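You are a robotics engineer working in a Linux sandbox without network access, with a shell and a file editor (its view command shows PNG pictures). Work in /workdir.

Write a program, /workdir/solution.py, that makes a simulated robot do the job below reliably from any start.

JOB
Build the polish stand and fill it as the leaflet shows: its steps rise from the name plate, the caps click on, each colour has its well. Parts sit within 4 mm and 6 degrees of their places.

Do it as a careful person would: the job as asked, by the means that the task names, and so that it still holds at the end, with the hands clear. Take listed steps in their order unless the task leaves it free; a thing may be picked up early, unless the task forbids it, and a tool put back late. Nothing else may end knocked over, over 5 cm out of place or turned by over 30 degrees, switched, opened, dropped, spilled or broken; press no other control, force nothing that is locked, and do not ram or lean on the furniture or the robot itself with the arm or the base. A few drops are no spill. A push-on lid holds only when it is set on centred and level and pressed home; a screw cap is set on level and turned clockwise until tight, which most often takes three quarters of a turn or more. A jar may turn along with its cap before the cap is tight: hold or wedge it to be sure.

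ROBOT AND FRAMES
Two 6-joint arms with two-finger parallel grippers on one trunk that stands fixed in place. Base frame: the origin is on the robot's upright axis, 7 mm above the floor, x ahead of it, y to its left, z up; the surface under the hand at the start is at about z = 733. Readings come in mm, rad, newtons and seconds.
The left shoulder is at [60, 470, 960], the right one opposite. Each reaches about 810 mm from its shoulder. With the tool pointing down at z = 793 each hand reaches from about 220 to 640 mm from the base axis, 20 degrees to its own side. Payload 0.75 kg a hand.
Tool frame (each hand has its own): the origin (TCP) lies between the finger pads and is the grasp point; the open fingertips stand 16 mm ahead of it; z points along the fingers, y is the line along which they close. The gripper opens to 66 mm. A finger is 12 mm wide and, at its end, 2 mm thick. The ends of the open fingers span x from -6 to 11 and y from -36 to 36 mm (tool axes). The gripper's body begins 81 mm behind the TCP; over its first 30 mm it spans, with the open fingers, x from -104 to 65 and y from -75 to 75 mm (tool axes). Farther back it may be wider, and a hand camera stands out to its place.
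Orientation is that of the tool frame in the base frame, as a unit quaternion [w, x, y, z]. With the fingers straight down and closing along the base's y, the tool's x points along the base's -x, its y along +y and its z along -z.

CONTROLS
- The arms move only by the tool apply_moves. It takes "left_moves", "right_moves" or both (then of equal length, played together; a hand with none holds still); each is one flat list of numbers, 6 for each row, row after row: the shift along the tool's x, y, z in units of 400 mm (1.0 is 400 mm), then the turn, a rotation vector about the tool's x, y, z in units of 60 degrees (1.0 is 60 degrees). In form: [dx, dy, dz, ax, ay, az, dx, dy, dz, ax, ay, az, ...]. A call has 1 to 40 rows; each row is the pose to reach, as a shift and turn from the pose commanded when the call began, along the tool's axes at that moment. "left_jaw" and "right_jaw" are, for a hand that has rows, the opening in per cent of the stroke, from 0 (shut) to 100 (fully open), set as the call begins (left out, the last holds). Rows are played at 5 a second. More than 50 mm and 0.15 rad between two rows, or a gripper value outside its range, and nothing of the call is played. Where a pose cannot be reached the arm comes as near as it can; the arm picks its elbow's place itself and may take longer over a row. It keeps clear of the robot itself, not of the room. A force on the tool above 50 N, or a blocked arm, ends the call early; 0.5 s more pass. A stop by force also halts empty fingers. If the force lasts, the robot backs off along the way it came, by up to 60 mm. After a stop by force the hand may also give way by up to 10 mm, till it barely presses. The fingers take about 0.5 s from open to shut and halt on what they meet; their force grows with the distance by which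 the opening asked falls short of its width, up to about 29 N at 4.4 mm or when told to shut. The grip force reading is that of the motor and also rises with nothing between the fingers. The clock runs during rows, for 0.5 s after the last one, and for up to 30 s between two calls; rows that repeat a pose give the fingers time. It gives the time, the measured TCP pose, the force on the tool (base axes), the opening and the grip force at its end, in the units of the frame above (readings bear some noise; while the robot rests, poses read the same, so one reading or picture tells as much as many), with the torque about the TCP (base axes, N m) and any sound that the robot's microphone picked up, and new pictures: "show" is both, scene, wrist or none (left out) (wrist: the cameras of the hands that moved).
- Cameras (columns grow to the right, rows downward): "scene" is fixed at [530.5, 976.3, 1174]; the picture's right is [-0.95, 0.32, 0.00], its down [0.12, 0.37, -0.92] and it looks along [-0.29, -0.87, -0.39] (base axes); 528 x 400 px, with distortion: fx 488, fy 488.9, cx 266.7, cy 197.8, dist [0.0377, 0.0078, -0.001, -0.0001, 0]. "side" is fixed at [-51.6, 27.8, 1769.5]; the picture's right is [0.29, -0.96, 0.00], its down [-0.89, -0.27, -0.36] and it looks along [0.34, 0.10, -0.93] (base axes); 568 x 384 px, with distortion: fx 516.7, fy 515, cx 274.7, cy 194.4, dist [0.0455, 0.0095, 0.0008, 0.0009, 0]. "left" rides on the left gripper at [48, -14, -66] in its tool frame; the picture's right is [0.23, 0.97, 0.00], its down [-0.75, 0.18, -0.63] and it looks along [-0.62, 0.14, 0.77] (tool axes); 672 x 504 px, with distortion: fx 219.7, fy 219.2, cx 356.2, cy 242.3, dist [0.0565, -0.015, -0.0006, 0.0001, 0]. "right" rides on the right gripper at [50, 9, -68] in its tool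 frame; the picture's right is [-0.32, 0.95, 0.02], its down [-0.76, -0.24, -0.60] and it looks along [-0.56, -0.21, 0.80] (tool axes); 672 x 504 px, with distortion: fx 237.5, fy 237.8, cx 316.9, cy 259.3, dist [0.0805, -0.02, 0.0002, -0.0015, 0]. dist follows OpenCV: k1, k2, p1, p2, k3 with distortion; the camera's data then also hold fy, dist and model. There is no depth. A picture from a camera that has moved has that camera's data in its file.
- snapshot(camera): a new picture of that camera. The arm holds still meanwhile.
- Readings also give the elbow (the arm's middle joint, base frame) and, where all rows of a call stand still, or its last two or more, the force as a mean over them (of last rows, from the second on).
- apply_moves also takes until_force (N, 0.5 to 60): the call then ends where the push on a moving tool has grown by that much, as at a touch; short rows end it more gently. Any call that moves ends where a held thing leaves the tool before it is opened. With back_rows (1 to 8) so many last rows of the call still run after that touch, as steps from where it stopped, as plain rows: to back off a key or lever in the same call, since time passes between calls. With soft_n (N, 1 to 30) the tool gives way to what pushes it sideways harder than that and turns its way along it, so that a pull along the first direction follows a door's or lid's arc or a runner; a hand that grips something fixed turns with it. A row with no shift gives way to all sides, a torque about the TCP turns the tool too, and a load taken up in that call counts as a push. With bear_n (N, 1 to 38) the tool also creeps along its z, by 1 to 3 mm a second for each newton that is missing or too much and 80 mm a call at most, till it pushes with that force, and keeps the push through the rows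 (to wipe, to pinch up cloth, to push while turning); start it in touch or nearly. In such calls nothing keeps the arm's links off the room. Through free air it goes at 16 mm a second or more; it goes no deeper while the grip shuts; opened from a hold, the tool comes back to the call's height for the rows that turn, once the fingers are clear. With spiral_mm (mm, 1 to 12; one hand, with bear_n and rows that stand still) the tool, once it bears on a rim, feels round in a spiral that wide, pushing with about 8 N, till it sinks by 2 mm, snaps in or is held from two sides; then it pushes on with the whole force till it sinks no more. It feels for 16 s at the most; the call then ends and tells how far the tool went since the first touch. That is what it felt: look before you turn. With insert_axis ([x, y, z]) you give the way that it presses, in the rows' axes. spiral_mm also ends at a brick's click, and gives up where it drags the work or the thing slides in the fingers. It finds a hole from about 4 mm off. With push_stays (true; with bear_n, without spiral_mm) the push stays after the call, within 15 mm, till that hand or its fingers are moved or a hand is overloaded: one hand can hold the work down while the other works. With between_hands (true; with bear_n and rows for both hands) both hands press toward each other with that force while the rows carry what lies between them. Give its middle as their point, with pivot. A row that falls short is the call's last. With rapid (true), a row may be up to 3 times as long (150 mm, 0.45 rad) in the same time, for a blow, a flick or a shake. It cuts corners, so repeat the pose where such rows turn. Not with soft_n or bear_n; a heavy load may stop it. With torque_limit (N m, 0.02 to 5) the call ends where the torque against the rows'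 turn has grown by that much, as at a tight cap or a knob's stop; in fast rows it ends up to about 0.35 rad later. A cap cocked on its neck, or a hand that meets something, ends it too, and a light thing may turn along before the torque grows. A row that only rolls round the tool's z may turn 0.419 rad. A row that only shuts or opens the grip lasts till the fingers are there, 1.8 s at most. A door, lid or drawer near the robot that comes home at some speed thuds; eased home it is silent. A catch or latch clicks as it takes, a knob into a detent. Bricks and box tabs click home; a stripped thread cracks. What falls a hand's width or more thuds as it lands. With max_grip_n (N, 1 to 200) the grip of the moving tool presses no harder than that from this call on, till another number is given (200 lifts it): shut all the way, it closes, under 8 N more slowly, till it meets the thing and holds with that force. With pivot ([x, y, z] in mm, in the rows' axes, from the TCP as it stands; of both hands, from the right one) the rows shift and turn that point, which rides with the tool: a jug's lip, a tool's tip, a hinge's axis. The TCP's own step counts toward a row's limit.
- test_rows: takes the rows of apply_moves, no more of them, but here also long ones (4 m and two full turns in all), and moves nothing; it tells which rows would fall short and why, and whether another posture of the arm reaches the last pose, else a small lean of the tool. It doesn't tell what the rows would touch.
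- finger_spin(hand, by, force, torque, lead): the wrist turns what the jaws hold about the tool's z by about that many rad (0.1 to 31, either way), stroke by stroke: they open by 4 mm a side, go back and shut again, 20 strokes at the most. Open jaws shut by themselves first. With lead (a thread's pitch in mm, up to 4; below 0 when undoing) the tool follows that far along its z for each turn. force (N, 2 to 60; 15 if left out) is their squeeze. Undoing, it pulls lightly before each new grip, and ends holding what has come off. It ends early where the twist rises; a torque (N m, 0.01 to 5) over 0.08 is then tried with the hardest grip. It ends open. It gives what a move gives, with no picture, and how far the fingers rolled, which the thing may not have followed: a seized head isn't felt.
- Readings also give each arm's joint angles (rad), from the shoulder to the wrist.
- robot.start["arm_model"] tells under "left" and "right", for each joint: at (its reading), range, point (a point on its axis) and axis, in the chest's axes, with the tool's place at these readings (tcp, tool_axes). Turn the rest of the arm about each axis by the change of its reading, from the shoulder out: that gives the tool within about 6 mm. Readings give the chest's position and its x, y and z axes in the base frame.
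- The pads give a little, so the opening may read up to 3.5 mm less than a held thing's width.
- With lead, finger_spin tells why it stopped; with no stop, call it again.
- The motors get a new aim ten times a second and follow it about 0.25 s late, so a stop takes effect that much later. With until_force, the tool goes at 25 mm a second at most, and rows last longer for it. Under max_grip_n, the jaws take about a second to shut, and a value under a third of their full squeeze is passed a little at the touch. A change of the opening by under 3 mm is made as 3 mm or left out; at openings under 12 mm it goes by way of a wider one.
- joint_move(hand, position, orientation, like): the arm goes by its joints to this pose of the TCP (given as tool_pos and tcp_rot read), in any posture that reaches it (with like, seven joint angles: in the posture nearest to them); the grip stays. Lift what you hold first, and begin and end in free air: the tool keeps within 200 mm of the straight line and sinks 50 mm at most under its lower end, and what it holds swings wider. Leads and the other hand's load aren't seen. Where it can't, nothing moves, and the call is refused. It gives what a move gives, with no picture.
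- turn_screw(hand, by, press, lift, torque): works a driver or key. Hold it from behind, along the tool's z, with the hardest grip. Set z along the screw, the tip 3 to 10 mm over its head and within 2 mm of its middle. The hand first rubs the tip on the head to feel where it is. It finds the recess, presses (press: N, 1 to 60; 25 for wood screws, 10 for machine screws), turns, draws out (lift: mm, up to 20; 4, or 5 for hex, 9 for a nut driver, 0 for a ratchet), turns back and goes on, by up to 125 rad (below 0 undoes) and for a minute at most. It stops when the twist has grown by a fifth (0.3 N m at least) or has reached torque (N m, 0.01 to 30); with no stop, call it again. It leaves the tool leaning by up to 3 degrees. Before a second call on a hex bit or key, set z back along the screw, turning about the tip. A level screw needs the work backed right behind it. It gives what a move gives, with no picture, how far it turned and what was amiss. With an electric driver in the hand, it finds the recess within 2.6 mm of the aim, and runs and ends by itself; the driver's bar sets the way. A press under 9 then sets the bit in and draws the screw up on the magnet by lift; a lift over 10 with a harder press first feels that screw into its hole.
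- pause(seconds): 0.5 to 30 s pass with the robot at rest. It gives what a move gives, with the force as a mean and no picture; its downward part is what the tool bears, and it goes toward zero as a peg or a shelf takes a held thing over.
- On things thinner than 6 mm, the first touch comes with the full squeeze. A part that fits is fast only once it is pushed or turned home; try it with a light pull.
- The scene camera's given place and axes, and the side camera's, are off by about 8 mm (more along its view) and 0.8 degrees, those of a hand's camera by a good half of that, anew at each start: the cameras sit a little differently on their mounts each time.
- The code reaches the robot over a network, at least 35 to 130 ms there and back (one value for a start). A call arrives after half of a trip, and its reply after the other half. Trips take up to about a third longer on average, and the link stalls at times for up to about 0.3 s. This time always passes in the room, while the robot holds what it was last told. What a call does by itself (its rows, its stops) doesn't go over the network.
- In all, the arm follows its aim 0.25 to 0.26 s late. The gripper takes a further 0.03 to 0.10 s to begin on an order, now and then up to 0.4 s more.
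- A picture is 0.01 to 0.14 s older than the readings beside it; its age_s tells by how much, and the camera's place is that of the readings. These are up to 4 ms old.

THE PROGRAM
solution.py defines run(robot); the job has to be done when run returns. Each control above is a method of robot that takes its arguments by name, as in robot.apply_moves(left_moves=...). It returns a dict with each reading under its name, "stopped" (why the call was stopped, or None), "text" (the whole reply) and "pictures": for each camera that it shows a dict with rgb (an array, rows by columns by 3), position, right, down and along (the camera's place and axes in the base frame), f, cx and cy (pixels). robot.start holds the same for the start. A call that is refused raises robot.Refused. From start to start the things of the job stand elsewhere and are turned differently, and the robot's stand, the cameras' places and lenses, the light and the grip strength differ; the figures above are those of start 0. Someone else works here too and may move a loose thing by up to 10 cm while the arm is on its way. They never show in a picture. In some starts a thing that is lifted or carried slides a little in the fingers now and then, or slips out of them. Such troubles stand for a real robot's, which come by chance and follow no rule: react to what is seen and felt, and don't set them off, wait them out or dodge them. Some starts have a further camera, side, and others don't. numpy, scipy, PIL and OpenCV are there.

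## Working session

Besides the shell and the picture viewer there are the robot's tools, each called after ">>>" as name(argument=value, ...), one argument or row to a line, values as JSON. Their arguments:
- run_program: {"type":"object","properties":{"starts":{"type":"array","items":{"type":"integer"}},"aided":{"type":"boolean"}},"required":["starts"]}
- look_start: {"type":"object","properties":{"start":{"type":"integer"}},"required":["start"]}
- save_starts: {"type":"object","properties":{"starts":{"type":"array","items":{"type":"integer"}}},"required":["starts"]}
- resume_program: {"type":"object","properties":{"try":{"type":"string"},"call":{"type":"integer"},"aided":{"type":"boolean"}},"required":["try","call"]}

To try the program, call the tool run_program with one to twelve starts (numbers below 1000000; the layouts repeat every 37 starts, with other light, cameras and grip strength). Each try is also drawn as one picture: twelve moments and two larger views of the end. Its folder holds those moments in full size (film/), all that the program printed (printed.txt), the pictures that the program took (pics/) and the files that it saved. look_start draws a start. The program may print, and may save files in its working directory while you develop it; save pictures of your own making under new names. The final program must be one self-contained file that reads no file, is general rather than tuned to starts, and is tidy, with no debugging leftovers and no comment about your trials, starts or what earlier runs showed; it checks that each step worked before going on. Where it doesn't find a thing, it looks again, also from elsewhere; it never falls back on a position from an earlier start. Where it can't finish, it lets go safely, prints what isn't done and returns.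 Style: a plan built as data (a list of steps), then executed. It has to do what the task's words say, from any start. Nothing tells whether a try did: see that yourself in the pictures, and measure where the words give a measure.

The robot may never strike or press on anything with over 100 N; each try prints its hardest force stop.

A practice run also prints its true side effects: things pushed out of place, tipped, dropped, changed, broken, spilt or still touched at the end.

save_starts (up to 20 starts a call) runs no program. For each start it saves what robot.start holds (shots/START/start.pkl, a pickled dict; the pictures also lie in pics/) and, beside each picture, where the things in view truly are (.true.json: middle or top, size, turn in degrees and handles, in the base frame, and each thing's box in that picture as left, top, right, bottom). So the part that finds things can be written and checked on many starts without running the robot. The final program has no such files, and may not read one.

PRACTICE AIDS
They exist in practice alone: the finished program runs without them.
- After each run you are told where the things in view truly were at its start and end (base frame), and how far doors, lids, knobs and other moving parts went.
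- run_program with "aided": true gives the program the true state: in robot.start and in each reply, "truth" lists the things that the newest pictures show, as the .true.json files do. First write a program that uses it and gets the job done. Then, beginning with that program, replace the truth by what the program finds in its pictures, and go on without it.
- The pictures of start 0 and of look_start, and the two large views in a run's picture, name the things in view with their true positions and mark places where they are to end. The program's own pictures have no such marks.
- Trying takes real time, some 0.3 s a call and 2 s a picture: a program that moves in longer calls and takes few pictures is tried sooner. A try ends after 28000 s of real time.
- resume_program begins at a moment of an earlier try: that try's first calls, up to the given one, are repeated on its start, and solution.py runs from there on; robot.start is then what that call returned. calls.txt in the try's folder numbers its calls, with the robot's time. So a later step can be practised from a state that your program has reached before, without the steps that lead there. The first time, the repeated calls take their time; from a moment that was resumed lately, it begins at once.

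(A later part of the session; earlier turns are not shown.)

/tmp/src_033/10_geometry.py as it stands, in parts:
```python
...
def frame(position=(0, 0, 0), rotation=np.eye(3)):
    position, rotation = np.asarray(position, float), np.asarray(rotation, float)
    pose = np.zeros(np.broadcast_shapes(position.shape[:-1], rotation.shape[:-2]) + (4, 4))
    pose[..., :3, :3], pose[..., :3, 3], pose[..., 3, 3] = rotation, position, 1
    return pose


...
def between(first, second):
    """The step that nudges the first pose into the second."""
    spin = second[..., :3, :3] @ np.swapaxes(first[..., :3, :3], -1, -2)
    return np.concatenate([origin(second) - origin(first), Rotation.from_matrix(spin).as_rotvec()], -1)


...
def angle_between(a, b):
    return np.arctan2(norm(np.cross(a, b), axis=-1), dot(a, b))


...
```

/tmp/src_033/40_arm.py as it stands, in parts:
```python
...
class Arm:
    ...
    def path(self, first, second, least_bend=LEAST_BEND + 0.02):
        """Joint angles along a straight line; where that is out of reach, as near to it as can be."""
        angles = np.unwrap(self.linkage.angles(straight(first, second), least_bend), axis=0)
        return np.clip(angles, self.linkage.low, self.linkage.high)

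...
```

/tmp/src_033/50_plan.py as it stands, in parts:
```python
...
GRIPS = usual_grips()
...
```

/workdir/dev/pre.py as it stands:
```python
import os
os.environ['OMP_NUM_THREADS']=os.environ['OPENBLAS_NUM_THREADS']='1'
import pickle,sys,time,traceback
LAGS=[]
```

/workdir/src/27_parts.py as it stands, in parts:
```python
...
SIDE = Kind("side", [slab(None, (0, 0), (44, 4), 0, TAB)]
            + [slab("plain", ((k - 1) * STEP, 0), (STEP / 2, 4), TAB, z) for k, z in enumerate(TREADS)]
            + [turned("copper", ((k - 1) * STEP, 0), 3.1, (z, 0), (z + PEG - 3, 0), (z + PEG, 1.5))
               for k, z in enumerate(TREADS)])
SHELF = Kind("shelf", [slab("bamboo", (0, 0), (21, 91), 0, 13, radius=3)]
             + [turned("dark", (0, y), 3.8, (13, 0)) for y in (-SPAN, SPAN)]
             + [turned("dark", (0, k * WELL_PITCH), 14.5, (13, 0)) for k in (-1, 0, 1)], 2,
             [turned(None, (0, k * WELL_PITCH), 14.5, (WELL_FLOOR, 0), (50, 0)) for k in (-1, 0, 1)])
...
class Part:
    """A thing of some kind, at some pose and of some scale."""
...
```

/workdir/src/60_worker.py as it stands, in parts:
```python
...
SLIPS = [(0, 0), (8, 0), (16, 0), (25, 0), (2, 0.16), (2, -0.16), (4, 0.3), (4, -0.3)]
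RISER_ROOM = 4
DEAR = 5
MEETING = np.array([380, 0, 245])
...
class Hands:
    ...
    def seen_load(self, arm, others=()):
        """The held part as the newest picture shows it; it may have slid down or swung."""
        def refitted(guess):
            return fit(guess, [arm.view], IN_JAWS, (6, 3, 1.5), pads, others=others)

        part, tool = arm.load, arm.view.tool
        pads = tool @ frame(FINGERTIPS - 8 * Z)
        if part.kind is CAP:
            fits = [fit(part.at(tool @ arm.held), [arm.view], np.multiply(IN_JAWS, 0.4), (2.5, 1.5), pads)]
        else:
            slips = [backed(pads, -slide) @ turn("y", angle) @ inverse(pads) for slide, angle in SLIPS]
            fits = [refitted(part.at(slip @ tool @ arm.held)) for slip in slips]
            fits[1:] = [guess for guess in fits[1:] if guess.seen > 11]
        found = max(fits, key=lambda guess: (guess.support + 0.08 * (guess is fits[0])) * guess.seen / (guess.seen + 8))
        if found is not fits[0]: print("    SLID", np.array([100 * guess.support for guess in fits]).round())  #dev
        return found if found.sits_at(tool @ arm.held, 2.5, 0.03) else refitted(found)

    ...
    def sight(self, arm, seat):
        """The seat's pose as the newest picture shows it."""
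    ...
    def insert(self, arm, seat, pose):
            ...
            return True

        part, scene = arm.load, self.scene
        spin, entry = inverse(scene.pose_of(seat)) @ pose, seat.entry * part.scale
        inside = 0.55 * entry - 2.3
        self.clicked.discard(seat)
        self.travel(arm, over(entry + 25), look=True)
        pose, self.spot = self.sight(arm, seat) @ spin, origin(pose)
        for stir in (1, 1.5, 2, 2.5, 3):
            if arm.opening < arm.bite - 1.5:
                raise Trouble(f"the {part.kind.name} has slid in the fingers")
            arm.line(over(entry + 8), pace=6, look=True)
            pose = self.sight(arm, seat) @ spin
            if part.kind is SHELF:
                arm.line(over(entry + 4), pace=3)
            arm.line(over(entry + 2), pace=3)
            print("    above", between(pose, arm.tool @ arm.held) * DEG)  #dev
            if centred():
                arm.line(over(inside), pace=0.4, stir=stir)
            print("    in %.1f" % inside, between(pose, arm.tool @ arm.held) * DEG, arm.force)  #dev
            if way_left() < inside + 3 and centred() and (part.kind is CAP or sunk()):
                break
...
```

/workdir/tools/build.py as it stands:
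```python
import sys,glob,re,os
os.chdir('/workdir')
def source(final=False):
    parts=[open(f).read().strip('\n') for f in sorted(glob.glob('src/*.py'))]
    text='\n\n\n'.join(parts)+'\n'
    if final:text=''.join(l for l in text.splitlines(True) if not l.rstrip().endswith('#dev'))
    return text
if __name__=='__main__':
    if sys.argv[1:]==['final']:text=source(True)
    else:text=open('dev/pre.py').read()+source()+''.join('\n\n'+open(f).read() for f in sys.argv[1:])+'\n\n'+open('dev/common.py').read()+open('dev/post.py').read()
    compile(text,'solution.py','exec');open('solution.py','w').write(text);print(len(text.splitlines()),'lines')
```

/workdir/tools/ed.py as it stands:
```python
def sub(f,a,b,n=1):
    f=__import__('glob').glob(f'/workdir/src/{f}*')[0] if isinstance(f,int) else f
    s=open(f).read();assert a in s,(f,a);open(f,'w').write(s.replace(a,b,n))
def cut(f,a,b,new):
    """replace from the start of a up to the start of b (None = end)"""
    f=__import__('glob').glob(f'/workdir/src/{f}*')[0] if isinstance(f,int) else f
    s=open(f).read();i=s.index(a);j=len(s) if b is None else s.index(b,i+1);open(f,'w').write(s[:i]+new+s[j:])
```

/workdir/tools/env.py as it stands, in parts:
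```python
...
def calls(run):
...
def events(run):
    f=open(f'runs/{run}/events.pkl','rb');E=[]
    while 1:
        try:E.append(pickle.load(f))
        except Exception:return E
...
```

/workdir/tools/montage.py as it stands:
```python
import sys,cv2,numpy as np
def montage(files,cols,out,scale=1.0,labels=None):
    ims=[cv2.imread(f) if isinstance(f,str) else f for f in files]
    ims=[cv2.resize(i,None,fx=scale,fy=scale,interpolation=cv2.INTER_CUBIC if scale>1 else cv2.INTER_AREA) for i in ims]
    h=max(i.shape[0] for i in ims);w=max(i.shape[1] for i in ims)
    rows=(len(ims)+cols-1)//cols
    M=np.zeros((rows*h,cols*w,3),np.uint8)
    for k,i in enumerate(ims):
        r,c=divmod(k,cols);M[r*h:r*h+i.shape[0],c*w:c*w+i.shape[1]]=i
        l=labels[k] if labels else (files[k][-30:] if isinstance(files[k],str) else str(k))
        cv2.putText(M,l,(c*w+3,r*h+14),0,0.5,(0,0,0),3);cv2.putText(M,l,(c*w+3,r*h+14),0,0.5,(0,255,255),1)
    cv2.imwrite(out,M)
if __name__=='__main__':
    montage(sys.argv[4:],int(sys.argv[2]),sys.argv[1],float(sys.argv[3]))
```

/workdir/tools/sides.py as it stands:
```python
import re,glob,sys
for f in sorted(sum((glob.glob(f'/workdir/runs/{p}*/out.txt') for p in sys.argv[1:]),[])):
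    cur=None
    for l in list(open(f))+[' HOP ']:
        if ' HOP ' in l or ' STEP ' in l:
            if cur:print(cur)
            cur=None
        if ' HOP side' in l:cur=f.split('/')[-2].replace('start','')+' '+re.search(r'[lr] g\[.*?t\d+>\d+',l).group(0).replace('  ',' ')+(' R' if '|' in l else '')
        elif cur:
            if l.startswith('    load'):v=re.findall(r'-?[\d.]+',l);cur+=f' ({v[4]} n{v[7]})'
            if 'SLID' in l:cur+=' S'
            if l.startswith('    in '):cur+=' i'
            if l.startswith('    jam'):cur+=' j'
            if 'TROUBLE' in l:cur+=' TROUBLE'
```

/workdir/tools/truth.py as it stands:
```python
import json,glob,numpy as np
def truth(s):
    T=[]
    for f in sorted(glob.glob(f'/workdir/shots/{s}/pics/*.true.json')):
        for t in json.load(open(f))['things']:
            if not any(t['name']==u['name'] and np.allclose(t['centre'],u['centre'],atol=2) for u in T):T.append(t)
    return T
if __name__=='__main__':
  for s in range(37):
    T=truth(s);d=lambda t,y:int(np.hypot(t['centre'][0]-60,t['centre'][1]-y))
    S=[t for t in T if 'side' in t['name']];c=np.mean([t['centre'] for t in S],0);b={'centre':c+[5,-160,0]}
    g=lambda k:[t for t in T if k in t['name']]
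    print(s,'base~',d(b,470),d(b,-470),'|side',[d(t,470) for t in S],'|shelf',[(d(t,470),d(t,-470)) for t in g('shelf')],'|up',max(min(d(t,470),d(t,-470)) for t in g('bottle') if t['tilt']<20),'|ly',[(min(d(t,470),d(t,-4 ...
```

```bash
cd /workdir && cat > tools/slid.py <<'E'
from env import *
import re
for d in sorted(sum((glob.glob(f'runs/{a}_*') for a in sys.argv[1:]),[])):
    run=os.path.basename(d);C=calls(run);E=events(run);prev={}
    for n,arm,what,kind,scale,pose,held,sup,seen in E:
        if kind=='cap' or what=='left':continue
        K={k.name:k for k in GRIPS}[kind];p=Part(K,pose,scale)
        T=[t for t in C[n if what=='load' else n-3][2].get('truth',[]) if kind in t['name']]
        e=min((t['centre']-p.middle for t in T),key=norm) if T else np.full(3,np.nan)
        if what=='load':
            h0,e0=prev[arm];s=between(h0,held);mv=norm(Part(K,held,scale).middle-Part(K,h0,scale).middle)
            if mv>4 or norm(s[3:])>0.1 or norm(e-e0)>7:print(run,n,kind,'moved %.0f mm %.0f deg'%(mv,57.3*norm(s[3:])),'sup %.2f n %d'%(sup,seen),'err change',(e-e0).round(),'tilt est %.0f'%np.degrees(angle_between(p.up,Z)),min(T,key=lambda t:norm(t['centre']-p.middle))['tilt'] if T else '')
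        prev[arm]=held,e
E
./py tools/slid.py 031 032 033 034; python tools/sides.py 033 034 2>&1 | tail -8; for r in 032 033 034; do for f in runs/${r}_*/out.txt; do awk '/HOP/{s=($3=="side")} s&&/ in [0-9]/{n++} s&&/let go/&&n{gsub(/[\[\]]/," ");print n,$3,$4,$10,$11;n=0} /TROUBLE/{n=0}' $f; done; done | python -c "
import sys,numpy as np
a=np.loadtxt(sys.stdin);print(len(a),np.bincount(a[:,0].astype(int)),a.mean(0).round(2),a.std(0).round(2));print(a[a[:,0]>1])"
```

```text
031_start116 99 side moved 5 mm 1 deg sup 0.64 n 34 err change [ 4. -0.  2.] tilt est 1 0
031_start227 99 side moved 5 mm 2 deg sup 0.69 n 31 err change [5. 0. 1.] tilt est 2 0
031_start227 115 side moved 6 mm 4 deg sup 0.67 n 36 err change [-5. -0. -2.] tilt est 4 0
031_start227 120 side moved 4 mm 3 deg sup 0.63 n 35 err change [1. 3. 4.] tilt est 3 3
031_start42 82 side moved 7 mm 7 deg sup 0.66 n 38 err change [ 0. -0.  2.] tilt est 6 4
031_start44 125 side moved 5 mm 4 deg sup 0.50 n 44 err change [-3.  0.  3.] tilt est 3 4
031_start47 164 side moved 4 mm 5 deg sup 0.79 n 34 err change [2. 0. 1.] tilt est 4 4
031_start47 165 side moved 6 mm 3 deg sup 0.69 n 38 err change [-4.  0.  4.] tilt est 2 1
031_start47 406 bottle moved 20 mm 0 deg sup 0.86 n 107 err change [-2.  0. -2.] tilt est 1 1
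031_start47 429 bottle moved 1 mm 7 deg sup 0.90 n 30 err change [-0.  0.  0.] tilt est 7 7
032_start44 125 side moved 4 mm 1 deg sup 0.78 n 90 err change [-0.  0. -4.] tilt est 2 1
032_start44 130 side moved 1 mm 6 deg sup 0.78 n 88 err change [-1. -0. -0.] tilt est 5 6
032_start500 90 bottle moved 10 mm 22 deg sup 0.78 n 36 err change [ 2.  3. 11.] tilt est 113 90
032_start500 498 bottle moved 5 mm 11 deg sup 0.71 n 20 err change [4. 4. 1.] tilt est 11 1
032_start500 502 bottle moved 5 mm 8 deg sup 0.76 n 19 err change [-4. -5.  1.] tilt est 8 10
032_start502 84 side moved 1 mm 6 deg sup 0.76 n 163 err change [0. 1. 0.] tilt est 6 5
032_start508 87 bottle moved 5 mm 0 deg sup 0.63 n 83 err change [-1.  0. -4.] tilt est 1 0
032_start508 100 bottle moved 5 mm 1 deg sup 0.57 n 40 err change [ 5. -1.  1.] tilt est 89 86
032_start508 194 side moved 2 mm 7 deg sup 0.86 n 105 err change [ 0. -0.  0.] tilt est 7 7
032_start508 479 bottle moved 21 mm 1 deg sup 0.86 n 14 err change [1. 0. 2.] tilt est 1 2
032_start510 138 bottle moved 5 mm 4 deg sup 0.89 n 12 err change [-0. -1.  5.] tilt est 4 3
032_start528 224 side moved 23 mm 1 deg sup 0.68 n 109 err change [-1.  1. -6.] tilt est 1 2
032_start528 229 side moved 4 mm 6 deg sup 0.72 n 112 err change [-2. -1.  3.] tilt est 6 6
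032_start528 237 side moved 2 mm 6 deg sup 0.49 n 113 err change [ 1.  1. -0.] tilt est 5 1
033_start542 377 bottle moved 5 mm 2 deg sup 0.84 n 66 err change [ 2.  3. -1.] tilt est 2 2
033_start543 88 bottle moved 1 mm 6 deg sup 0.58 n 24 err change [ 0. -2. -2.] tilt est 6 2
033_start543 380 bottle moved 4 mm 0 deg sup 0.69 n 45 err change [-1.  1. -4.] tilt est 0 6
033_start545 180 side moved 27 mm 4 deg sup 0.85 n 115 err change [-2. -0.  0.] tilt est 2 2
033_start547 129 bottle moved 7 mm 9 deg sup 0.96 n 5 err change [ 7.  3. -3.] tilt est 9 0
033_start548 336 bottle moved 5 mm 6 deg sup 0.76 n 68 err change [ 2.  1. -3.] tilt est 6 2
033_start549 75 bottle moved 5 mm 7 deg sup 0.92 n 88 err change [-2. -0.  0.] tilt est 7 7
033_start549 205 side moved 11 mm 1 deg sup 0.76 n 101 err change [ 3.  2. -3.] tilt est 1 0
034_start541 432 bottle moved 18 mm 1 deg sup 0.64 n 20 err change [-3.  1.  1.] tilt est 1 1
034_start550 104 side moved 2 mm 6 deg sup 0.71 n 126 err change [ 0. -1. -1.] tilt est 6 7
034_start550 154 shelf moved 4 mm 7 deg sup 0.85 n 245 err change [-0. -0.  1.] tilt est 6 7
034_start553 333 bottle moved 2 mm 1 deg sup 0.72 n 17 err change [-7. -2. -2.] tilt est 1 1
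034_start554 392 bottle moved 3 mm 7 deg sup 0.87 n 35 err change [1. 0. 1.] tilt est 7 8
034_start556 356 bottle moved 5 mm 2 deg sup 0.53 n 34 err change [ 0. -2. -4.] tilt est 1 2
034_start556 357 bottle moved 26 mm 1 deg sup 0.42 n 22 err change [ 1.  2. 26.] tilt est 2 3
034_start556 423 bottle moved 8 mm 18 deg sup 0.52 n 24 err change [1. 4. 7.] tilt est 19 1
034_start556 428 bottle moved 4 mm 15 deg sup 0.59 n 19 err change [-1. -6. -1.] tilt est 15 18
034_start557 297 shelf moved 1 mm 9 deg sup 0.81 n 256 err change [-0. -0. -0.] tilt est 8 8
034_start557 318 shelf moved 0 mm 8 deg sup 0.82 n 257 err change [-0. -0. -0.] tilt est 8 8
034_start558 51 bottle moved 3 mm 8 deg sup 0.67 n 56 err change [-1. -1.  1.] tilt est 8 1
034_start558 349 bottle moved 4 mm 3 deg sup 0.87 n 35 err change [-1.  1.  1.] tilt est 2 2
034_start559 490 bottle moved 4 mm 12 deg sup 0.90 n 38 err change [ 0. -0. -0.] tilt est 12 12
034_start560 215 shelf moved 6 mm 1 deg sup 0.81 n 212 err change [-1.  0.  1.] tilt est 1 1
034_558 l g[ 8 0 48] w8 t0>0 (0.7 n88) (-0.0 n88) i (0.4 n90) i
034_559 l g[ 8 0 48] w8 t16>15 R (-0.9 n102)
034_559 r g[ 8 0 48] w8 t1>1 (0.5 n88) (-0.1 n88) i
034_559 l g[ 8 0 48] w8 t14>15 R (-0.4 n109)
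034_559 r g[ 8 0 48] w8 t30>29 (0.1 n110) (-0.4 n109) i
034_560 l g[36 0 72] w8 t1>0 (-0.2 n114) (-0.1 n114) i
034_560 l g[ 8 0 48] w8 t15>15 (-0.4 n112) (-0.4 n111) i (-0.6 n111) i (-0.3 n111) i (-0.5 n111) i (-0.6 n111) i TROUBLE
034_560 l g[ 8 0 48] w8 t1>0 (1.6 n99) (-0.3 n99) i (1.2 n101) i
70 [ 0 55 13  1  1] [ 1.26 -1.13 -0.13 -0.85  0.33] [0.55 1.44 0.97 1.14 0.99]
[[ 2.  -0.6 -1.1 -0.6  0.5]
 [ 2.  -1.3 -0.4 -1.7  0.4]
 [ 2.  -0.9 -0.9 -1.2 -0.6]
 [ 2.  -0.7 -0.2 -0.9  0.2]
 [ 2.  -2.8 -0.7 -2.3  1.3]
 [ 2.   0.2 -0.9  0.5  0.3]
 [ 4.   2.3 -1.  -0.  -0.2]
 [ 2.  -2.3  0.1 -2.2  1.1]
 [ 2.   1.8 -0.   0.8  0.8]
 [ 2.  -0.8 -0.4 -1.1 -0.1]
 [ 2.  -1.8 -1.8 -0.4 -0.5]
 [ 2.  -0.6  1.2 -0.3  1.1]
 [ 3.  -2.5  1.  -2.1  2.1]
 [ 2.  -2.9  1.3 -3.5  2.5]
 [ 2.   0.7 -1.  -0.6  0.4]]
```

```bash
cd /workdir && ./py - <<'E'
from ed import *
sub(60,"if guess.seen > 11]","if guess.seen > 11 and guess.support > 0.55]")
sub(60,"        for stir in (1, 1.5, 2, 2.5, 3):\n            if arm.opening","        for stir, along_slot in ENTRIES:\n            if arm.opening")
sub(60,"""            pose = self.sight(arm, seat) @ spin
            if part.kind is SHELF:""","""            pose = self.sight(arm, seat) @ frame(X * along_slot * (part.kind is SIDE)) @ spin
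            if part.kind is SHELF:""")
sub(60,"RISER_ROOM = 4\n","ENTRIES = [(1, -1), (1.5, -2), (2, 0), (2.5, -3.5), (3, 1.5)]\nRISER_ROOM = 4\n")
E
python tools/build.py; cp -r src /tmp/src_035
```

```text
2305 lines
```

>>> run_program(
  starts=[557,561,562,563,564,565,566,567,568,569,570,571],
  aided=true,
)

```text
start 557: the program ran to its end; ended at 1147 s after 471 calls; force stops 0; side effects: none; picture: runs/035_start557/film.png
truly, at the start (base frame, mm): stepped side middle [506.0, 138.0, 805.0], turned 85.0 degrees; stepped side middle [502.0, 91.0, 805.0], turned 85.0 degrees; bamboo shelf middle [417.0, 265.0, 756.0], turned 172.0 degrees; gel polish bottle middle [582.0, -157.0, 783.0], turned 144.0 degrees; gel polish bottle middle [393.0, -184.0, 783.0], turned -95.0 degrees; gel polish bottle middle [404.0, -324.0, 783.0], turned -50.0 degrees; bamboo shelf middle [371.0, -51.0, 756.0], turned 83.0 degrees; gel polish bottle middle [242.0, -429.0, 752.0], turned 4.0 degrees; gel polish bottle middle [517.0, -263.0, 783.0], turned -116.0 degrees; gel polish bottle middle [409.0, -236.0, 783.0], turned -86.0 degrees; bamboo shelf middle [333.0, -253.0, 756.0], turned -94.0 degrees; gel polish bottle middle [506.0, -186.0, 783.0], turned -159.0 degrees; gel polish bottle middle [570.0, -198.0, 783.0], turned -4.0 degrees; gel polish bottle middle [443.0, -401.0, 774.0], turned -28.0 degrees; peg cap middle [393.0, 208.0, 755.0], turned -174.0 degrees; peg cap middle [589.0, -35.0, 755.0], turned -30.0 degrees
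truly, at the end (base frame, mm): stepped side middle [494.0, 27.0, 808.0], turned -96.0 degrees; stepped side middle [478.0, -129.0, 808.0], turned -96.0 degrees; bamboo shelf middle [530.0, -56.0, 848.0], turned 84.0 degrees; gel polish bottle middle [444.0, -4.0, 821.0], turned 80.0 degrees; gel polish bottle middle [440.0, -47.0, 821.0], turned 47.0 degrees; gel polish bottle middle [435.0, -90.0, 821.0], turned -43.0 degrees; bamboo shelf middle [440.0, -47.0, 789.0], turned 84.0 degrees; gel polish bottle middle [491.0, -7.0, 850.0], turned -164.0 degrees; gel polish bottle middle [487.0, -50.0, 850.0], turned 150.0 degrees; gel polish bottle middle [482.0, -93.0, 850.0], turned 78.0 degrees; bamboo shelf middle [486.0, -51.0, 819.0], turned 84.0 degrees; gel polish bottle middle [536.0, -12.0, 879.0], turned 167.0 degrees; gel polish bottle middle [530.0, -55.0, 879.0], turned -70.0 degrees; gel polish bottle middle [526.0, -98.0, 879.0], turned -112.0 degrees; peg cap middle [449.0, 32.0, 803.0], turned 136.0 degrees; peg cap middle [433.0, -124.0, 803.0], turned 164.0 degrees
1 troubles; ALL DONE cpu 56 mem 227

start 561: the program ran to its end; ended at 1060 s after 436 calls; force stops 0; side effects: none; picture: runs/035_start561/film.png
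truly, at the start (base frame, mm): stepped side middle [422.0, 342.0, 794.0], turned 89.0 degrees; stepped side middle [421.0, 298.0, 794.0], turned 89.0 degrees; bamboo shelf middle [271.0, 408.0, 748.0], turned 135.0 degrees; gel polish bottle middle [344.0, 25.0, 774.0], turned 178.0 degrees; gel polish bottle middle [364.0, -199.0, 764.0], turned -23.0 degrees; gel polish bottle middle [349.0, -29.0, 774.0], turned 109.0 degrees; bamboo shelf middle [295.0, 154.0, 748.0], turned 84.0 degrees; gel polish bottle middle [477.0, -143.0, 774.0], turned 44.0 degrees; gel polish bottle middle [434.0, -89.0, 774.0], turned 31.0 degrees; gel polish bottle middle [391.0, -30.0, 774.0], turned 73.0 degrees; bamboo shelf middle [288.0, -57.0, 748.0], turned 87.0 degrees; gel polish bottle middle [534.0, -14.0, 764.0], turned 25.0 degrees; gel polish bottle middle [426.0, 2.0, 774.0], turned -45.0 degrees; gel polish bottle middle [476.0, -72.0, 774.0], turned 101.0 degrees; peg cap middle [338.0, 441.0, 747.0], turned 106.0 degrees; peg cap middle [520.0, 512.0, 738.0], turned 44.0 degrees
truly, at the end (base frame, mm): stepped side middle [419.0, 239.0, 797.0], turned -90.0 degrees; stepped side middle [418.0, 90.0, 797.0], turned -90.0 degrees; bamboo shelf middle [418.0, 165.0, 807.0], turned -90.0 degrees; gel polish bottle middle [376.0, 207.0, 809.0], turned -76.0 degrees; gel polish bottle middle [377.0, 165.0, 809.0], turned -98.0 degrees; gel polish bottle middle [377.0, 125.0, 809.0], turned -180.0 degrees; bamboo shelf middle [377.0, 165.0, 779.0], turned -90.0 degrees; gel polish bottle middle [418.0, 206.0, 837.0], turned 178.0 degrees; gel polish bottle middle [417.0, 166.0, 837.0], turned 102.0 degrees; gel polish bottle middle [418.0, 125.0, 837.0], turned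 143.0 degrees; bamboo shelf middle [461.0, 164.0, 835.0], turned 90.0 degrees; gel polish bottle middle [462.0, 205.0, 865.0], turned -24.0 degrees; gel polish bottle middle [461.0, 165.0, 865.0], turned -92.0 degrees; gel polish bottle middle [461.0, 124.0, 865.0], turned 72.0 degrees; peg cap middle [461.0, 90.0, 848.0], turned -5.0 degrees; peg cap middle [418.0, 90.0, 820.0], turned -65.0 degrees
0 troubles; ALL DONE cpu 47 mem 227

start 562: the program ran to its end; ended at 1394 s after 580 calls; force stops 0; side effects: none; picture: runs/035_start562/film.png
truly, at the start (base frame, mm): stepped side middle [557.0, 314.0, 807.0], turned 84.0 degrees; stepped side middle [552.0, 267.0, 807.0], turned 84.0 degrees; bamboo shelf middle [425.0, 359.0, 757.0], turned 84.0 degrees; gel polish bottle middle [626.0, 18.0, 785.0], turned 6.0 degrees; gel polish bottle middle [470.0, -278.0, 755.0], turned 173.0 degrees; gel polish bottle middle [571.0, -83.0, 785.0], turned -49.0 degrees; bamboo shelf middle [405.0, 154.0, 757.0], turned 80.0 degrees; gel polish bottle middle [594.0, -201.0, 785.0], turned -133.0 degrees; gel polish bottle middle [546.0, -29.0, 785.0], turned 89.0 degrees; gel polish bottle middle [456.0, -43.0, 785.0], turned 72.0 degrees; bamboo shelf middle [378.0, -63.0, 757.0], turned 83.0 degrees; gel polish bottle middle [676.0, 95.0, 762.0], turned -48.0 degrees; gel polish bottle middle [459.0, -95.0, 785.0], turned -160.0 degrees; gel polish bottle middle [510.0, -66.0, 785.0], turned 172.0 degrees; peg cap middle [497.0, 437.0, 757.0], turned 161.0 degrees; peg cap middle [444.0, 523.0, 747.0], turned 175.0 degrees
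truly, at the end (base frame, mm): stepped side middle [526.0, 49.0, 810.0], turned -96.0 degrees; stepped side middle [544.0, 207.0, 810.0], turned -96.0 degrees; bamboo shelf middle [534.0, 129.0, 821.0], turned -96.0 degrees; gel polish bottle middle [494.0, 177.0, 823.0], turned -18.0 degrees; gel polish bottle middle [490.0, 133.0, 823.0], turned -131.0 degrees; gel polish bottle middle [485.0, 90.0, 823.0], turned -66.0 degrees; bamboo shelf middle [490.0, 133.0, 791.0], turned -96.0 degrees; gel polish bottle middle [540.0, 171.0, 852.0], turned -74.0 degrees; gel polish bottle middle [534.0, 128.0, 852.0], turned 112.0 degrees; gel polish bottle middle [530.0, 85.0, 852.0], turned 113.0 degrees; bamboo shelf middle [580.0, 124.0, 850.0], turned 84.0 degrees; gel polish bottle middle [585.0, 166.0, 882.0], turned 150.0 degrees; gel polish bottle middle [580.0, 124.0, 882.0], turned -95.0 degrees; gel polish bottle middle [575.0, 80.0, 882.0], turned -167.0 degrees; peg cap middle [526.0, 49.0, 834.0], turned -161.0 degrees; peg cap middle [544.0, 207.0, 834.0], turned 41.0 degrees
2 troubles; ALL DONE cpu 62 mem 227

start 563: the program ran to its end; ended at 1103 s after 466 calls; force stops 0; side effects: none; picture: runs/035_start563/film.png
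truly, at the start (base frame, mm): stepped side middle [500.0, 161.0, 798.0], turned 96.0 degrees; stepped side middle [505.0, 114.0, 798.0], turned 96.0 degrees; bamboo shelf middle [317.0, 273.0, 749.0], turned 177.0 degrees; gel polish bottle middle [397.0, -343.0, 777.0], turned -96.0 degrees; gel polish bottle middle [417.0, -267.0, 777.0], turned 81.0 degrees; gel polish bottle middle [611.0, 23.0, 777.0], turned 160.0 degrees; bamboo shelf middle [380.0, 59.0, 749.0], turned 99.0 degrees; gel polish bottle middle [547.0, -337.0, 777.0], turned -178.0 degrees; gel polish bottle middle [457.0, -382.0, 767.0], turned 3.0 degrees; gel polish bottle middle [497.0, -249.0, 777.0], turned -102.0 degrees; bamboo shelf middle [630.0, -120.0, 749.0], turned 82.0 degrees; gel polish bottle middle [417.0, -201.0, 777.0], turned -180.0 degrees; gel polish bottle middle [375.0, -152.0, 777.0], turned 125.0 degrees; gel polish bottle middle [561.0, -240.0, 777.0], turned -75.0 degrees; peg cap middle [509.0, 363.0, 739.0], turned 133.0 degrees; peg cap middle [424.0, 341.0, 739.0], turned -43.0 degrees
truly, at the end (base frame, mm): stepped side middle [509.0, 52.0, 801.0], turned -84.0 degrees; stepped side middle [526.0, -102.0, 801.0], turned -84.0 degrees; bamboo shelf middle [517.0, -25.0, 812.0], turned 96.0 degrees; gel polish bottle middle [468.0, 13.0, 814.0], turned -39.0 degrees; gel polish bottle middle [472.0, -30.0, 814.0], turned 28.0 degrees; gel polish bottle middle [477.0, -72.0, 814.0], turned 123.0 degrees; bamboo shelf middle [472.0, -30.0, 782.0], turned 96.0 degrees; gel polish bottle middle [512.0, 17.0, 843.0], turned -71.0 degrees; gel polish bottle middle [517.0, -25.0, 843.0], turned -58.0 degrees; gel polish bottle middle [522.0, -67.0, 843.0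], turned -44.0 degrees; bamboo shelf middle [561.0, -20.0, 841.0], turned 97.0 degrees; gel polish bottle middle [557.0, 23.0, 872.0], turned 148.0 degrees; gel polish bottle middle [562.0, -19.0, 872.0], turned -8.0 degrees; gel polish bottle middle [567.0, -62.0, 872.0], turned 10.0 degrees; peg cap middle [526.0, -102.0, 825.0], turned 66.0 degrees; peg cap middle [509.0, 52.0, 825.0], turned 173.0 degrees
0 troubles; ALL DONE cpu 52 mem 228

start 564: the program ran to its end; ended at 989 s after 427 calls; force stops 0; side effects: none; picture: runs/035_start564/film.png
truly, at the start (base frame, mm): stepped side middle [464.0, 231.0, 795.0], turned 92.0 degrees; stepped side middle [466.0, 185.0, 795.0], turned 92.0 degrees; bamboo shelf middle [342.0, 245.0, 747.0], turned 85.0 degrees; gel polish bottle middle [390.0, -186.0, 774.0], turned 140.0 degrees; gel polish bottle middle [371.0, -301.0, 765.0], turned -154.0 degrees; gel polish bottle middle [533.0, -136.0, 774.0], turned -31.0 degrees; bamboo shelf middle [338.0, 26.0, 747.0], turned 95.0 degrees; gel polish bottle middle [448.0, -86.0, 774.0], turned 134.0 degrees; gel polish bottle middle [458.0, -167.0, 774.0], turned 149.0 degrees; gel polish bottle middle [553.0, -72.0, 774.0], turned 149.0 degrees; bamboo shelf middle [318.0, -171.0, 747.0], turned -99.0 degrees; gel polish bottle middle [552.0, -238.0, 774.0], turned 91.0 degrees; gel polish bottle middle [474.0, -369.0, 744.0], turned 15.0 degrees; gel polish bottle middle [407.0, -133.0, 774.0], turned 165.0 degrees; peg cap middle [564.0, 175.0, 747.0], turned 169.0 degrees; peg cap middle [446.0, 314.0, 747.0], turned 110.0 degrees
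truly, at the end (base frame, mm): stepped side middle [473.0, -31.0, 798.0], turned -88.0 degrees; stepped side middle [468.0, 123.0, 798.0], turned -88.0 degrees; bamboo shelf middle [425.0, 44.0, 780.0], turned -88.0 degrees; gel polish bottle middle [424.0, 87.0, 811.0], turned 94.0 degrees; gel polish bottle middle [425.0, 43.0, 811.0], turned 87.0 degrees; gel polish bottle middle [427.0, 2.0, 811.0], turned -19.0 degrees; bamboo shelf middle [470.0, 45.0, 809.0], turned 92.0 degrees; gel polish bottle middle [469.0, 88.0, 840.0], turned 154.0 degrees; gel polish bottle middle [470.0, 46.0, 840.0], turned 79.0 degrees; gel polish bottle middle [471.0, 3.0, 840.0], turned 160.0 degrees; bamboo shelf middle [514.0, 48.0, 838.0], turned -88.0 degrees; gel polish bottle middle [513.0, 91.0, 869.0], turned 73.0 degrees; gel polish bottle middle [514.0, 48.0, 869.0], turned 176.0 degrees; gel polish bottle middle [516.0, 6.0, 869.0], turned 87.0 degrees; peg cap middle [512.0, 125.0, 851.0], turned 160.0 degrees; peg cap middle [429.0, -33.0, 794.0], turned 48.0 degrees
0 troubles; ALL DONE cpu 49 mem 227

start 565: the program ran to its end; ended at 1134 s after 490 calls; force stops 0; side effects: none; picture: runs/035_start565/film.png
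truly, at the start (base frame, mm): stepped side middle [516.0, 189.0, 804.0], turned 85.0 degrees; stepped side middle [511.0, 144.0, 804.0], turned 85.0 degrees; bamboo shelf middle [389.0, 334.0, 758.0], turned 105.0 degrees; gel polish bottle middle [637.0, -63.0, 754.0], turned 89.0 degrees; gel polish bottle middle [502.0, -341.0, 775.0], turned -129.0 degrees; gel polish bottle middle [424.0, -131.0, 784.0], turned -139.0 degrees; bamboo shelf middle [374.0, 32.0, 758.0], turned 92.0 degrees; gel polish bottle middle [499.0, -164.0, 784.0], turned 128.0 degrees; gel polish bottle middle [425.0, -324.0, 775.0], turned -34.0 degrees; gel polish bottle middle [465.0, -205.0, 784.0], turned 86.0 degrees; bamboo shelf middle [369.0, -176.0, 758.0], turned 84.0 degrees; gel polish bottle middle [652.0, 98.0, 755.0], turned -96.0 degrees; gel polish bottle middle [554.0, -337.0, 775.0], turned 30.0 degrees; gel polish bottle middle [632.0, -197.0, 763.0], turned 89.0 degrees; peg cap middle [621.0, 380.0, 748.0], turned -109.0 degrees; peg cap middle [583.0, 309.0, 757.0], turned 82.0 degrees
truly, at the end (base frame, mm): stepped side middle [498.0, 86.0, 807.0], turned -94.0 degrees; stepped side middle [488.0, -63.0, 807.0], turned -94.0 degrees; bamboo shelf middle [492.0, 11.0, 818.0], turned 86.0 degrees; gel polish bottle middle [452.0, 55.0, 820.0], turned 118.0 degrees; gel polish bottle middle [449.0, 14.0, 820.0], turned 24.0 degrees; gel polish bottle middle [447.0, -26.0, 820.0], turned 108.0 degrees; bamboo shelf middle [449.0, 14.0, 790.0], turned 86.0 degrees; gel polish bottle middle [495.0, 52.0, 848.0], turned -145.0 degrees; gel polish bottle middle [492.0, 11.0, 848.0], turned -72.0 degrees; gel polish bottle middle [489.0, -31.0, 848.0], turned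 36.0 degrees; bamboo shelf middle [536.0, 8.0, 846.0], turned 86.0 degrees; gel polish bottle middle [538.0, 49.0, 876.0], turned 29.0 degrees; gel polish bottle middle [535.0, 8.0, 876.0], turned -32.0 degrees; gel polish bottle middle [534.0, -32.0, 876.0], turned -79.0 degrees; peg cap middle [530.0, -67.0, 859.0], turned 169.0 degrees; peg cap middle [498.0, 86.0, 831.0], turned 78.0 degrees
0 troubles; ALL DONE cpu 63 mem 227

start 566: the program ran to its end; ended at 1030 s after 450 calls; force stops 0; side effects: none; picture: runs/035_start566/film.png
truly, at the start (base frame, mm): stepped side middle [450.0, 276.0, 798.0], turned 89.0 degrees; stepped side middle [450.0, 231.0, 798.0], turned 89.0 degrees; bamboo shelf middle [333.0, 300.0, 751.0], turned 80.0 degrees; gel polish bottle middle [518.0, -190.0, 777.0], turned 30.0 degrees; gel polish bottle middle [320.0, -242.0, 768.0], turned 119.0 degrees; gel polish bottle middle [595.0, 52.0, 747.0], turned 83.0 degrees; bamboo shelf middle [332.0, 89.0, 751.0], turned 87.0 degrees; gel polish bottle middle [566.0, 171.0, 768.0], turned -151.0 degrees; gel polish bottle middle [444.0, -125.0, 777.0], turned 172.0 degrees; gel polish bottle middle [511.0, -54.0, 777.0], turned -49.0 degrees; bamboo shelf middle [319.0, -118.0, 751.0], turned 88.0 degrees; gel polish bottle middle [366.0, -94.0, 777.0], turned -165.0 degrees; gel polish bottle middle [396.0, -37.0, 777.0], turned -51.0 degrees; gel polish bottle middle [382.0, -273.0, 768.0], turned 54.0 degrees; peg cap middle [352.0, 426.0, 741.0], turned 20.0 degrees; peg cap middle [306.0, 464.0, 741.0], turned 143.0 degrees
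truly, at the end (base frame, mm): stepped side middle [445.0, 175.0, 801.0], turned -91.0 degrees; stepped side middle [442.0, 24.0, 801.0], turned -91.0 degrees; bamboo shelf middle [443.0, 100.0, 811.0], turned -91.0 degrees; gel polish bottle middle [401.0, 143.0, 813.0], turned -4.0 degrees; gel polish bottle middle [401.0, 101.0, 813.0], turned 29.0 degrees; gel polish bottle middle [399.0, 60.0, 813.0], turned -158.0 degrees; bamboo shelf middle [401.0, 101.0, 783.0], turned 89.0 degrees; gel polish bottle middle [443.0, 142.0, 842.0], turned 18.0 degrees; gel polish bottle middle [444.0, 100.0, 842.0], turned -98.0 degrees; gel polish bottle middle [442.0, 59.0, 842.0], turned -15.0 degrees; bamboo shelf middle [486.0, 98.0, 840.0], turned 89.0 degrees; gel polish bottle middle [487.0, 140.0, 870.0], turned 156.0 degrees; gel polish bottle middle [486.0, 99.0, 870.0], turned 3.0 degrees; gel polish bottle middle [485.0, 57.0, 870.0], turned -177.0 degrees; peg cap middle [488.0, 174.0, 853.0], turned 132.0 degrees; peg cap middle [445.0, 175.0, 824.0], turned -94.0 degrees
0 troubles; ALL DONE cpu 52 mem 228

start 567: the program ran to its end; ended at 1214 s after 514 calls; force stops 0; side effects: none; picture: runs/035_start567/film.png
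truly, at the start (base frame, mm): stepped side middle [519.0, 285.0, 813.0], turned 92.0 degrees; stepped side middle [517.0, 215.0, 814.0], turned 85.0 degrees; bamboo shelf middle [385.0, 348.0, 766.0], turned 76.0 degrees; gel polish bottle middle [544.0, -64.0, 793.0], turned -34.0 degrees; gel polish bottle middle [402.0, -253.0, 783.0], turned -15.0 degrees; gel polish bottle middle [503.0, -74.0, 793.0], turned 103.0 degrees; bamboo shelf middle [377.0, 101.0, 766.0], turned 88.0 degrees; gel polish bottle middle [653.0, 48.0, 763.0], turned 87.0 degrees; gel polish bottle middle [541.0, -188.0, 793.0], turned -75.0 degrees; gel polish bottle middle [553.0, -135.0, 793.0], turned -163.0 degrees; bamboo shelf middle [362.0, -127.0, 766.0], turned 91.0 degrees; gel polish bottle middle [594.0, -321.0, 763.0], turned -12.0 degrees; gel polish bottle middle [663.0, -127.0, 763.0], turned -106.0 degrees; gel polish bottle middle [497.0, -118.0, 793.0], turned 123.0 degrees; peg cap middle [462.0, 388.0, 766.0], turned -18.0 degrees; peg cap middle [545.0, 377.0, 766.0], turned -3.0 degrees
truly, at the end (base frame, mm): stepped side middle [498.0, 3.0, 816.0], turned -94.0 degrees; stepped side middle [508.0, 155.0, 816.0], turned -94.0 degrees; bamboo shelf middle [502.0, 79.0, 827.0], turned -94.0 degrees; gel polish bottle middle [461.0, 124.0, 829.0], turned -85.0 degrees; gel polish bottle middle [459.0, 81.0, 829.0], turned -103.0 degrees; gel polish bottle middle [456.0, 40.0, 829.0], turned 88.0 degrees; bamboo shelf middle [458.0, 82.0, 799.0], turned 86.0 degrees; gel polish bottle middle [505.0, 122.0, 858.0], turned -25.0 degrees; gel polish bottle middle [503.0, 80.0, 858.0], turned -107.0 degrees; gel polish bottle middle [500.0, 38.0, 858.0], turned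 -108.0 degrees; bamboo shelf middle [546.0, 76.0, 856.0], turned 86.0 degrees; gel polish bottle middle [549.0, 118.0, 886.0], turned 126.0 degrees; gel polish bottle middle [546.0, 76.0, 886.0], turned 180.0 degrees; gel polish bottle middle [544.0, 35.0, 886.0], turned 82.0 degrees; peg cap middle [552.0, 152.0, 869.0], turned 139.0 degrees; peg cap middle [464.0, 158.0, 812.0], turned 162.0 degrees
1 troubles; ALL DONE cpu 72 mem 227

start 568: the program ran to its end; ended at 1013 s after 442 calls; force stops 0; side effects: none; picture: runs/035_start568/film.png
truly, at the start (base frame, mm): stepped side middle [492.0, 229.0, 801.0], turned -94.0 degrees; stepped side middle [489.0, 185.0, 801.0], turned 86.0 degrees; bamboo shelf middle [385.0, 260.0, 755.0], turned 83.0 degrees; gel polish bottle middle [527.0, -118.0, 781.0], turned 67.0 degrees; gel polish bottle middle [575.0, -276.0, 772.0], turned -48.0 degrees; gel polish bottle middle [473.0, -79.0, 781.0], turned 28.0 degrees; bamboo shelf middle [360.0, 66.0, 755.0], turned 77.0 degrees; gel polish bottle middle [404.0, -172.0, 781.0], turned -14.0 degrees; gel polish bottle middle [359.0, -294.0, 772.0], turned 6.0 degrees; gel polish bottle middle [565.0, -12.0, 781.0], turned -82.0 degrees; bamboo shelf middle [357.0, -136.0, 755.0], turned 81.0 degrees; gel polish bottle middle [460.0, -169.0, 781.0], turned 10.0 degrees; gel polish bottle middle [556.0, -151.0, 781.0], turned -121.0 degrees; gel polish bottle middle [428.0, -236.0, 781.0], turned -64.0 degrees; peg cap middle [440.0, 313.0, 755.0], turned 29.0 degrees; peg cap middle [428.0, 278.0, 755.0], turned 132.0 degrees
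truly, at the end (base frame, mm): stepped side middle [467.0, -22.0, 804.0], turned -93.0 degrees; stepped side middle [475.0, 125.0, 804.0], turned -93.0 degrees; bamboo shelf middle [428.0, 53.0, 787.0], turned -93.0 degrees; gel polish bottle middle [431.0, 95.0, 816.0], turned 34.0 degrees; gel polish bottle middle [427.0, 53.0, 816.0], turned -64.0 degrees; gel polish bottle middle [425.0, 12.0, 816.0], turned 36.0 degrees; bamboo shelf middle [470.0, 51.0, 814.0], turned -93.0 degrees; gel polish bottle middle [472.0, 91.0, 844.0], turned -90.0 degrees; gel polish bottle middle [471.0, 52.0, 844.0], turned -71.0 degrees; gel polish bottle middle [468.0, 10.0, 844.0], turned -56.0 degrees; bamboo shelf middle [513.0, 49.0, 842.0], turned 87.0 degrees; gel polish bottle middle [515.0, 90.0, 872.0], turned -21.0 degrees; gel polish bottle middle [513.0, 48.0, 872.0], turned -166.0 degrees; gel polish bottle middle [511.0, 9.0, 872.0], turned -174.0 degrees; peg cap middle [425.0, -20.0, 799.0], turned -159.0 degrees; peg cap middle [475.0, 125.0, 827.0], turned -41.0 degrees
0 troubles; ALL DONE cpu 45 mem 226

start 569: the program ran to its end; ended at 1206 s after 539 calls; force stops 0; side effects: none; picture: runs/035_start569/film.png
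truly, at the start (base frame, mm): stepped side middle [524.0, 185.0, 802.0], turned 87.0 degrees; stepped side middle [522.0, 140.0, 802.0], turned 87.0 degrees; bamboo shelf middle [400.0, 264.0, 754.0], turned 77.0 degrees; gel polish bottle middle [596.0, -161.0, 781.0], turned -104.0 degrees; gel polish bottle middle [431.0, -348.0, 771.0], turned 10.0 degrees; gel polish bottle middle [455.0, -184.0, 781.0], turned 88.0 degrees; bamboo shelf middle [383.0, 10.0, 754.0], turned 87.0 degrees; gel polish bottle middle [454.0, -119.0, 781.0], turned -51.0 degrees; gel polish bottle middle [498.0, -361.0, 771.0], turned -142.0 degrees; gel polish bottle middle [655.0, 47.0, 752.0], turned -95.0 degrees; bamboo shelf middle [382.0, -186.0, 754.0], turned 91.0 degrees; gel polish bottle middle [646.0, -99.0, 758.0], turned -87.0 degrees; gel polish bottle middle [681.0, -275.0, 752.0], turned -91.0 degrees; gel polish bottle middle [497.0, -142.0, 781.0], turned 35.0 degrees; peg cap middle [617.0, 242.0, 754.0], turned -179.0 degrees; peg cap middle [578.0, 286.0, 754.0], turned 78.0 degrees
truly, at the end (base frame, mm): stepped side middle [509.0, -73.0, 804.0], turned -93.0 degrees; stepped side middle [517.0, 79.0, 804.0], turned -93.0 degrees; bamboo shelf middle [469.0, 5.0, 787.0], turned -93.0 degrees; gel polish bottle middle [471.0, 47.0, 817.0], turned -73.0 degrees; gel polish bottle middle [470.0, 5.0, 817.0], turned -34.0 degrees; gel polish bottle middle [466.0, -38.0, 817.0], turned 20.0 degrees; bamboo shelf middle [513.0, 2.0, 815.0], turned 87.0 degrees; gel polish bottle middle [516.0, 44.0, 845.0], turned -100.0 degrees; gel polish bottle middle [514.0, 2.0, 845.0], turned -176.0 degrees; gel polish bottle middle [511.0, -40.0, 845.0], turned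 -118.0 degrees; bamboo shelf middle [556.0, 0.0, 844.0], turned 87.0 degrees; gel polish bottle middle [559.0, 42.0, 874.0], turned 14.0 degrees; gel polish bottle middle [557.0, 0.0, 874.0], turned -145.0 degrees; gel polish bottle middle [555.0, -42.0, 874.0], turned -10.0 degrees; peg cap middle [561.0, 76.0, 857.0], turned -152.0 degrees; peg cap middle [517.0, 79.0, 828.0], turned 88.0 degrees
1 troubles; ALL DONE cpu 62 mem 228

start 570: the program ran to its end; ended at 1168 s after 505 calls; force stops 0; side effects: none; picture: runs/035_start570/film.png
truly, at the start (base frame, mm): stepped side middle [488.0, 226.0, 809.0], turned 87.0 degrees; stepped side middle [485.0, 179.0, 809.0], turned 87.0 degrees; bamboo shelf middle [363.0, 271.0, 761.0], turned 93.0 degrees; gel polish bottle middle [394.0, -268.0, 788.0], turned 90.0 degrees; gel polish bottle middle [474.0, -152.0, 788.0], turned -60.0 degrees; gel polish bottle middle [608.0, 81.0, 779.0], turned -8.0 degrees; bamboo shelf middle [354.0, 42.0, 761.0], turned 86.0 degrees; gel polish bottle middle [621.0, -94.0, 758.0], turned -137.0 degrees; gel polish bottle middle [645.0, 151.0, 758.0], turned -94.0 degrees; gel polish bottle middle [613.0, -137.0, 758.0], turned -100.0 degrees; bamboo shelf middle [296.0, -161.0, 759.0], turned 88.0 degrees; gel polish bottle middle [554.0, -185.0, 788.0], turned 14.0 degrees; gel polish bottle middle [399.0, -152.0, 788.0], turned 165.0 degrees; gel polish bottle middle [472.0, -283.0, 788.0], turned 172.0 degrees; peg cap middle [482.0, 433.0, 751.0], turned 83.0 degrees; peg cap middle [380.0, 433.0, 751.0], turned 72.0 degrees
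truly, at the end (base frame, mm): stepped side middle [469.0, -35.0, 812.0], turned -93.0 degrees; stepped side middle [476.0, 120.0, 812.0], turned -93.0 degrees; bamboo shelf middle [472.0, 42.0, 823.0], turned -93.0 degrees; gel polish bottle middle [430.0, 88.0, 825.0], turned 63.0 degrees; gel polish bottle middle [426.0, 45.0, 825.0], turned -31.0 degrees; gel polish bottle middle [424.0, 3.0, 825.0], turned 12.0 degrees; bamboo shelf middle [427.0, 45.0, 794.0], turned 87.0 degrees; gel polish bottle middle [473.0, 85.0, 854.0], turned -132.0 degrees; gel polish bottle middle [472.0, 41.0, 854.0], turned 153.0 degrees; gel polish bottle middle [470.0, -2.0, 854.0], turned -176.0 degrees; bamboo shelf middle [517.0, 40.0, 852.0], turned 87.0 degrees; gel polish bottle middle [519.0, 83.0, 884.0], turned -22.0 degrees; gel polish bottle middle [517.0, 41.0, 884.0], turned -87.0 degrees; gel polish bottle middle [515.0, -2.0, 884.0], turned -88.0 degrees; peg cap middle [514.0, -37.0, 866.0], turned -38.0 degrees; peg cap middle [424.0, -33.0, 808.0], turned 171.0 degrees
0 troubles; ALL DONE cpu 78 mem 227

start 571: the program ran to its end; ended at 1092 s after 472 calls; force stops 1, the hardest at 50 N; side effects: none; picture: runs/035_start571/film.png
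truly, at the start (base frame, mm): stepped side middle [467.0, 209.0, 806.0], turned 94.0 degrees; stepped side middle [487.0, 143.0, 806.0], turned 94.0 degrees; bamboo shelf middle [302.0, 307.0, 758.0], turned -79.0 degrees; gel polish bottle middle [588.0, -200.0, 785.0], turned -64.0 degrees; gel polish bottle middle [438.0, -354.0, 775.0], turned -104.0 degrees; gel polish bottle middle [587.0, -122.0, 785.0], turned -127.0 degrees; bamboo shelf middle [352.0, 20.0, 758.0], turned 95.0 degrees; gel polish bottle middle [551.0, -174.0, 785.0], turned 138.0 degrees; gel polish bottle middle [411.0, -190.0, 785.0], turned 44.0 degrees; gel polish bottle middle [424.0, -282.0, 785.0], turned -175.0 degrees; bamboo shelf middle [363.0, -204.0, 758.0], turned 94.0 degrees; gel polish bottle middle [480.0, -197.0, 785.0], turned 173.0 degrees; gel polish bottle middle [536.0, -257.0, 785.0], turned -15.0 degrees; gel polish bottle middle [406.0, -134.0, 785.0], turned 177.0 degrees; peg cap middle [483.0, 297.0, 757.0], turned -167.0 degrees; peg cap middle [557.0, 420.0, 747.0], turned 119.0 degrees
truly, at the end (base frame, mm): stepped side middle [485.0, -56.0, 809.0], turned -86.0 degrees; stepped side middle [474.0, 99.0, 809.0], turned -86.0 degrees; bamboo shelf middle [479.0, 21.0, 820.0], turned 94.0 degrees; gel polish bottle middle [430.0, 60.0, 822.0], turned -13.0 degrees; gel polish bottle middle [435.0, 19.0, 822.0], turned -143.0 degrees; gel polish bottle middle [438.0, -25.0, 822.0], turned -139.0 degrees; bamboo shelf middle [434.0, 18.0, 791.0], turned 94.0 degrees; gel polish bottle middle [475.0, 63.0, 851.0], turned 175.0 degrees; gel polish bottle middle [479.0, 21.0, 851.0], turned 102.0 degrees; gel polish bottle middle [481.0, -22.0, 851.0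], turned -143.0 degrees; bamboo shelf middle [523.0, 24.0, 849.0], turned 94.0 degrees; gel polish bottle middle [520.0, 67.0, 880.0], turned 119.0 degrees; gel polish bottle middle [523.0, 24.0, 880.0], turned 32.0 degrees; gel polish bottle middle [527.0, -19.0, 880.0], turned -136.0 degrees; peg cap middle [429.0, 96.0, 804.0], turned 27.0 degrees; peg cap middle [529.0, -53.0, 863.0], turned 7.0 degrees
1 troubles; ALL DONE cpu 52 mem 228
```

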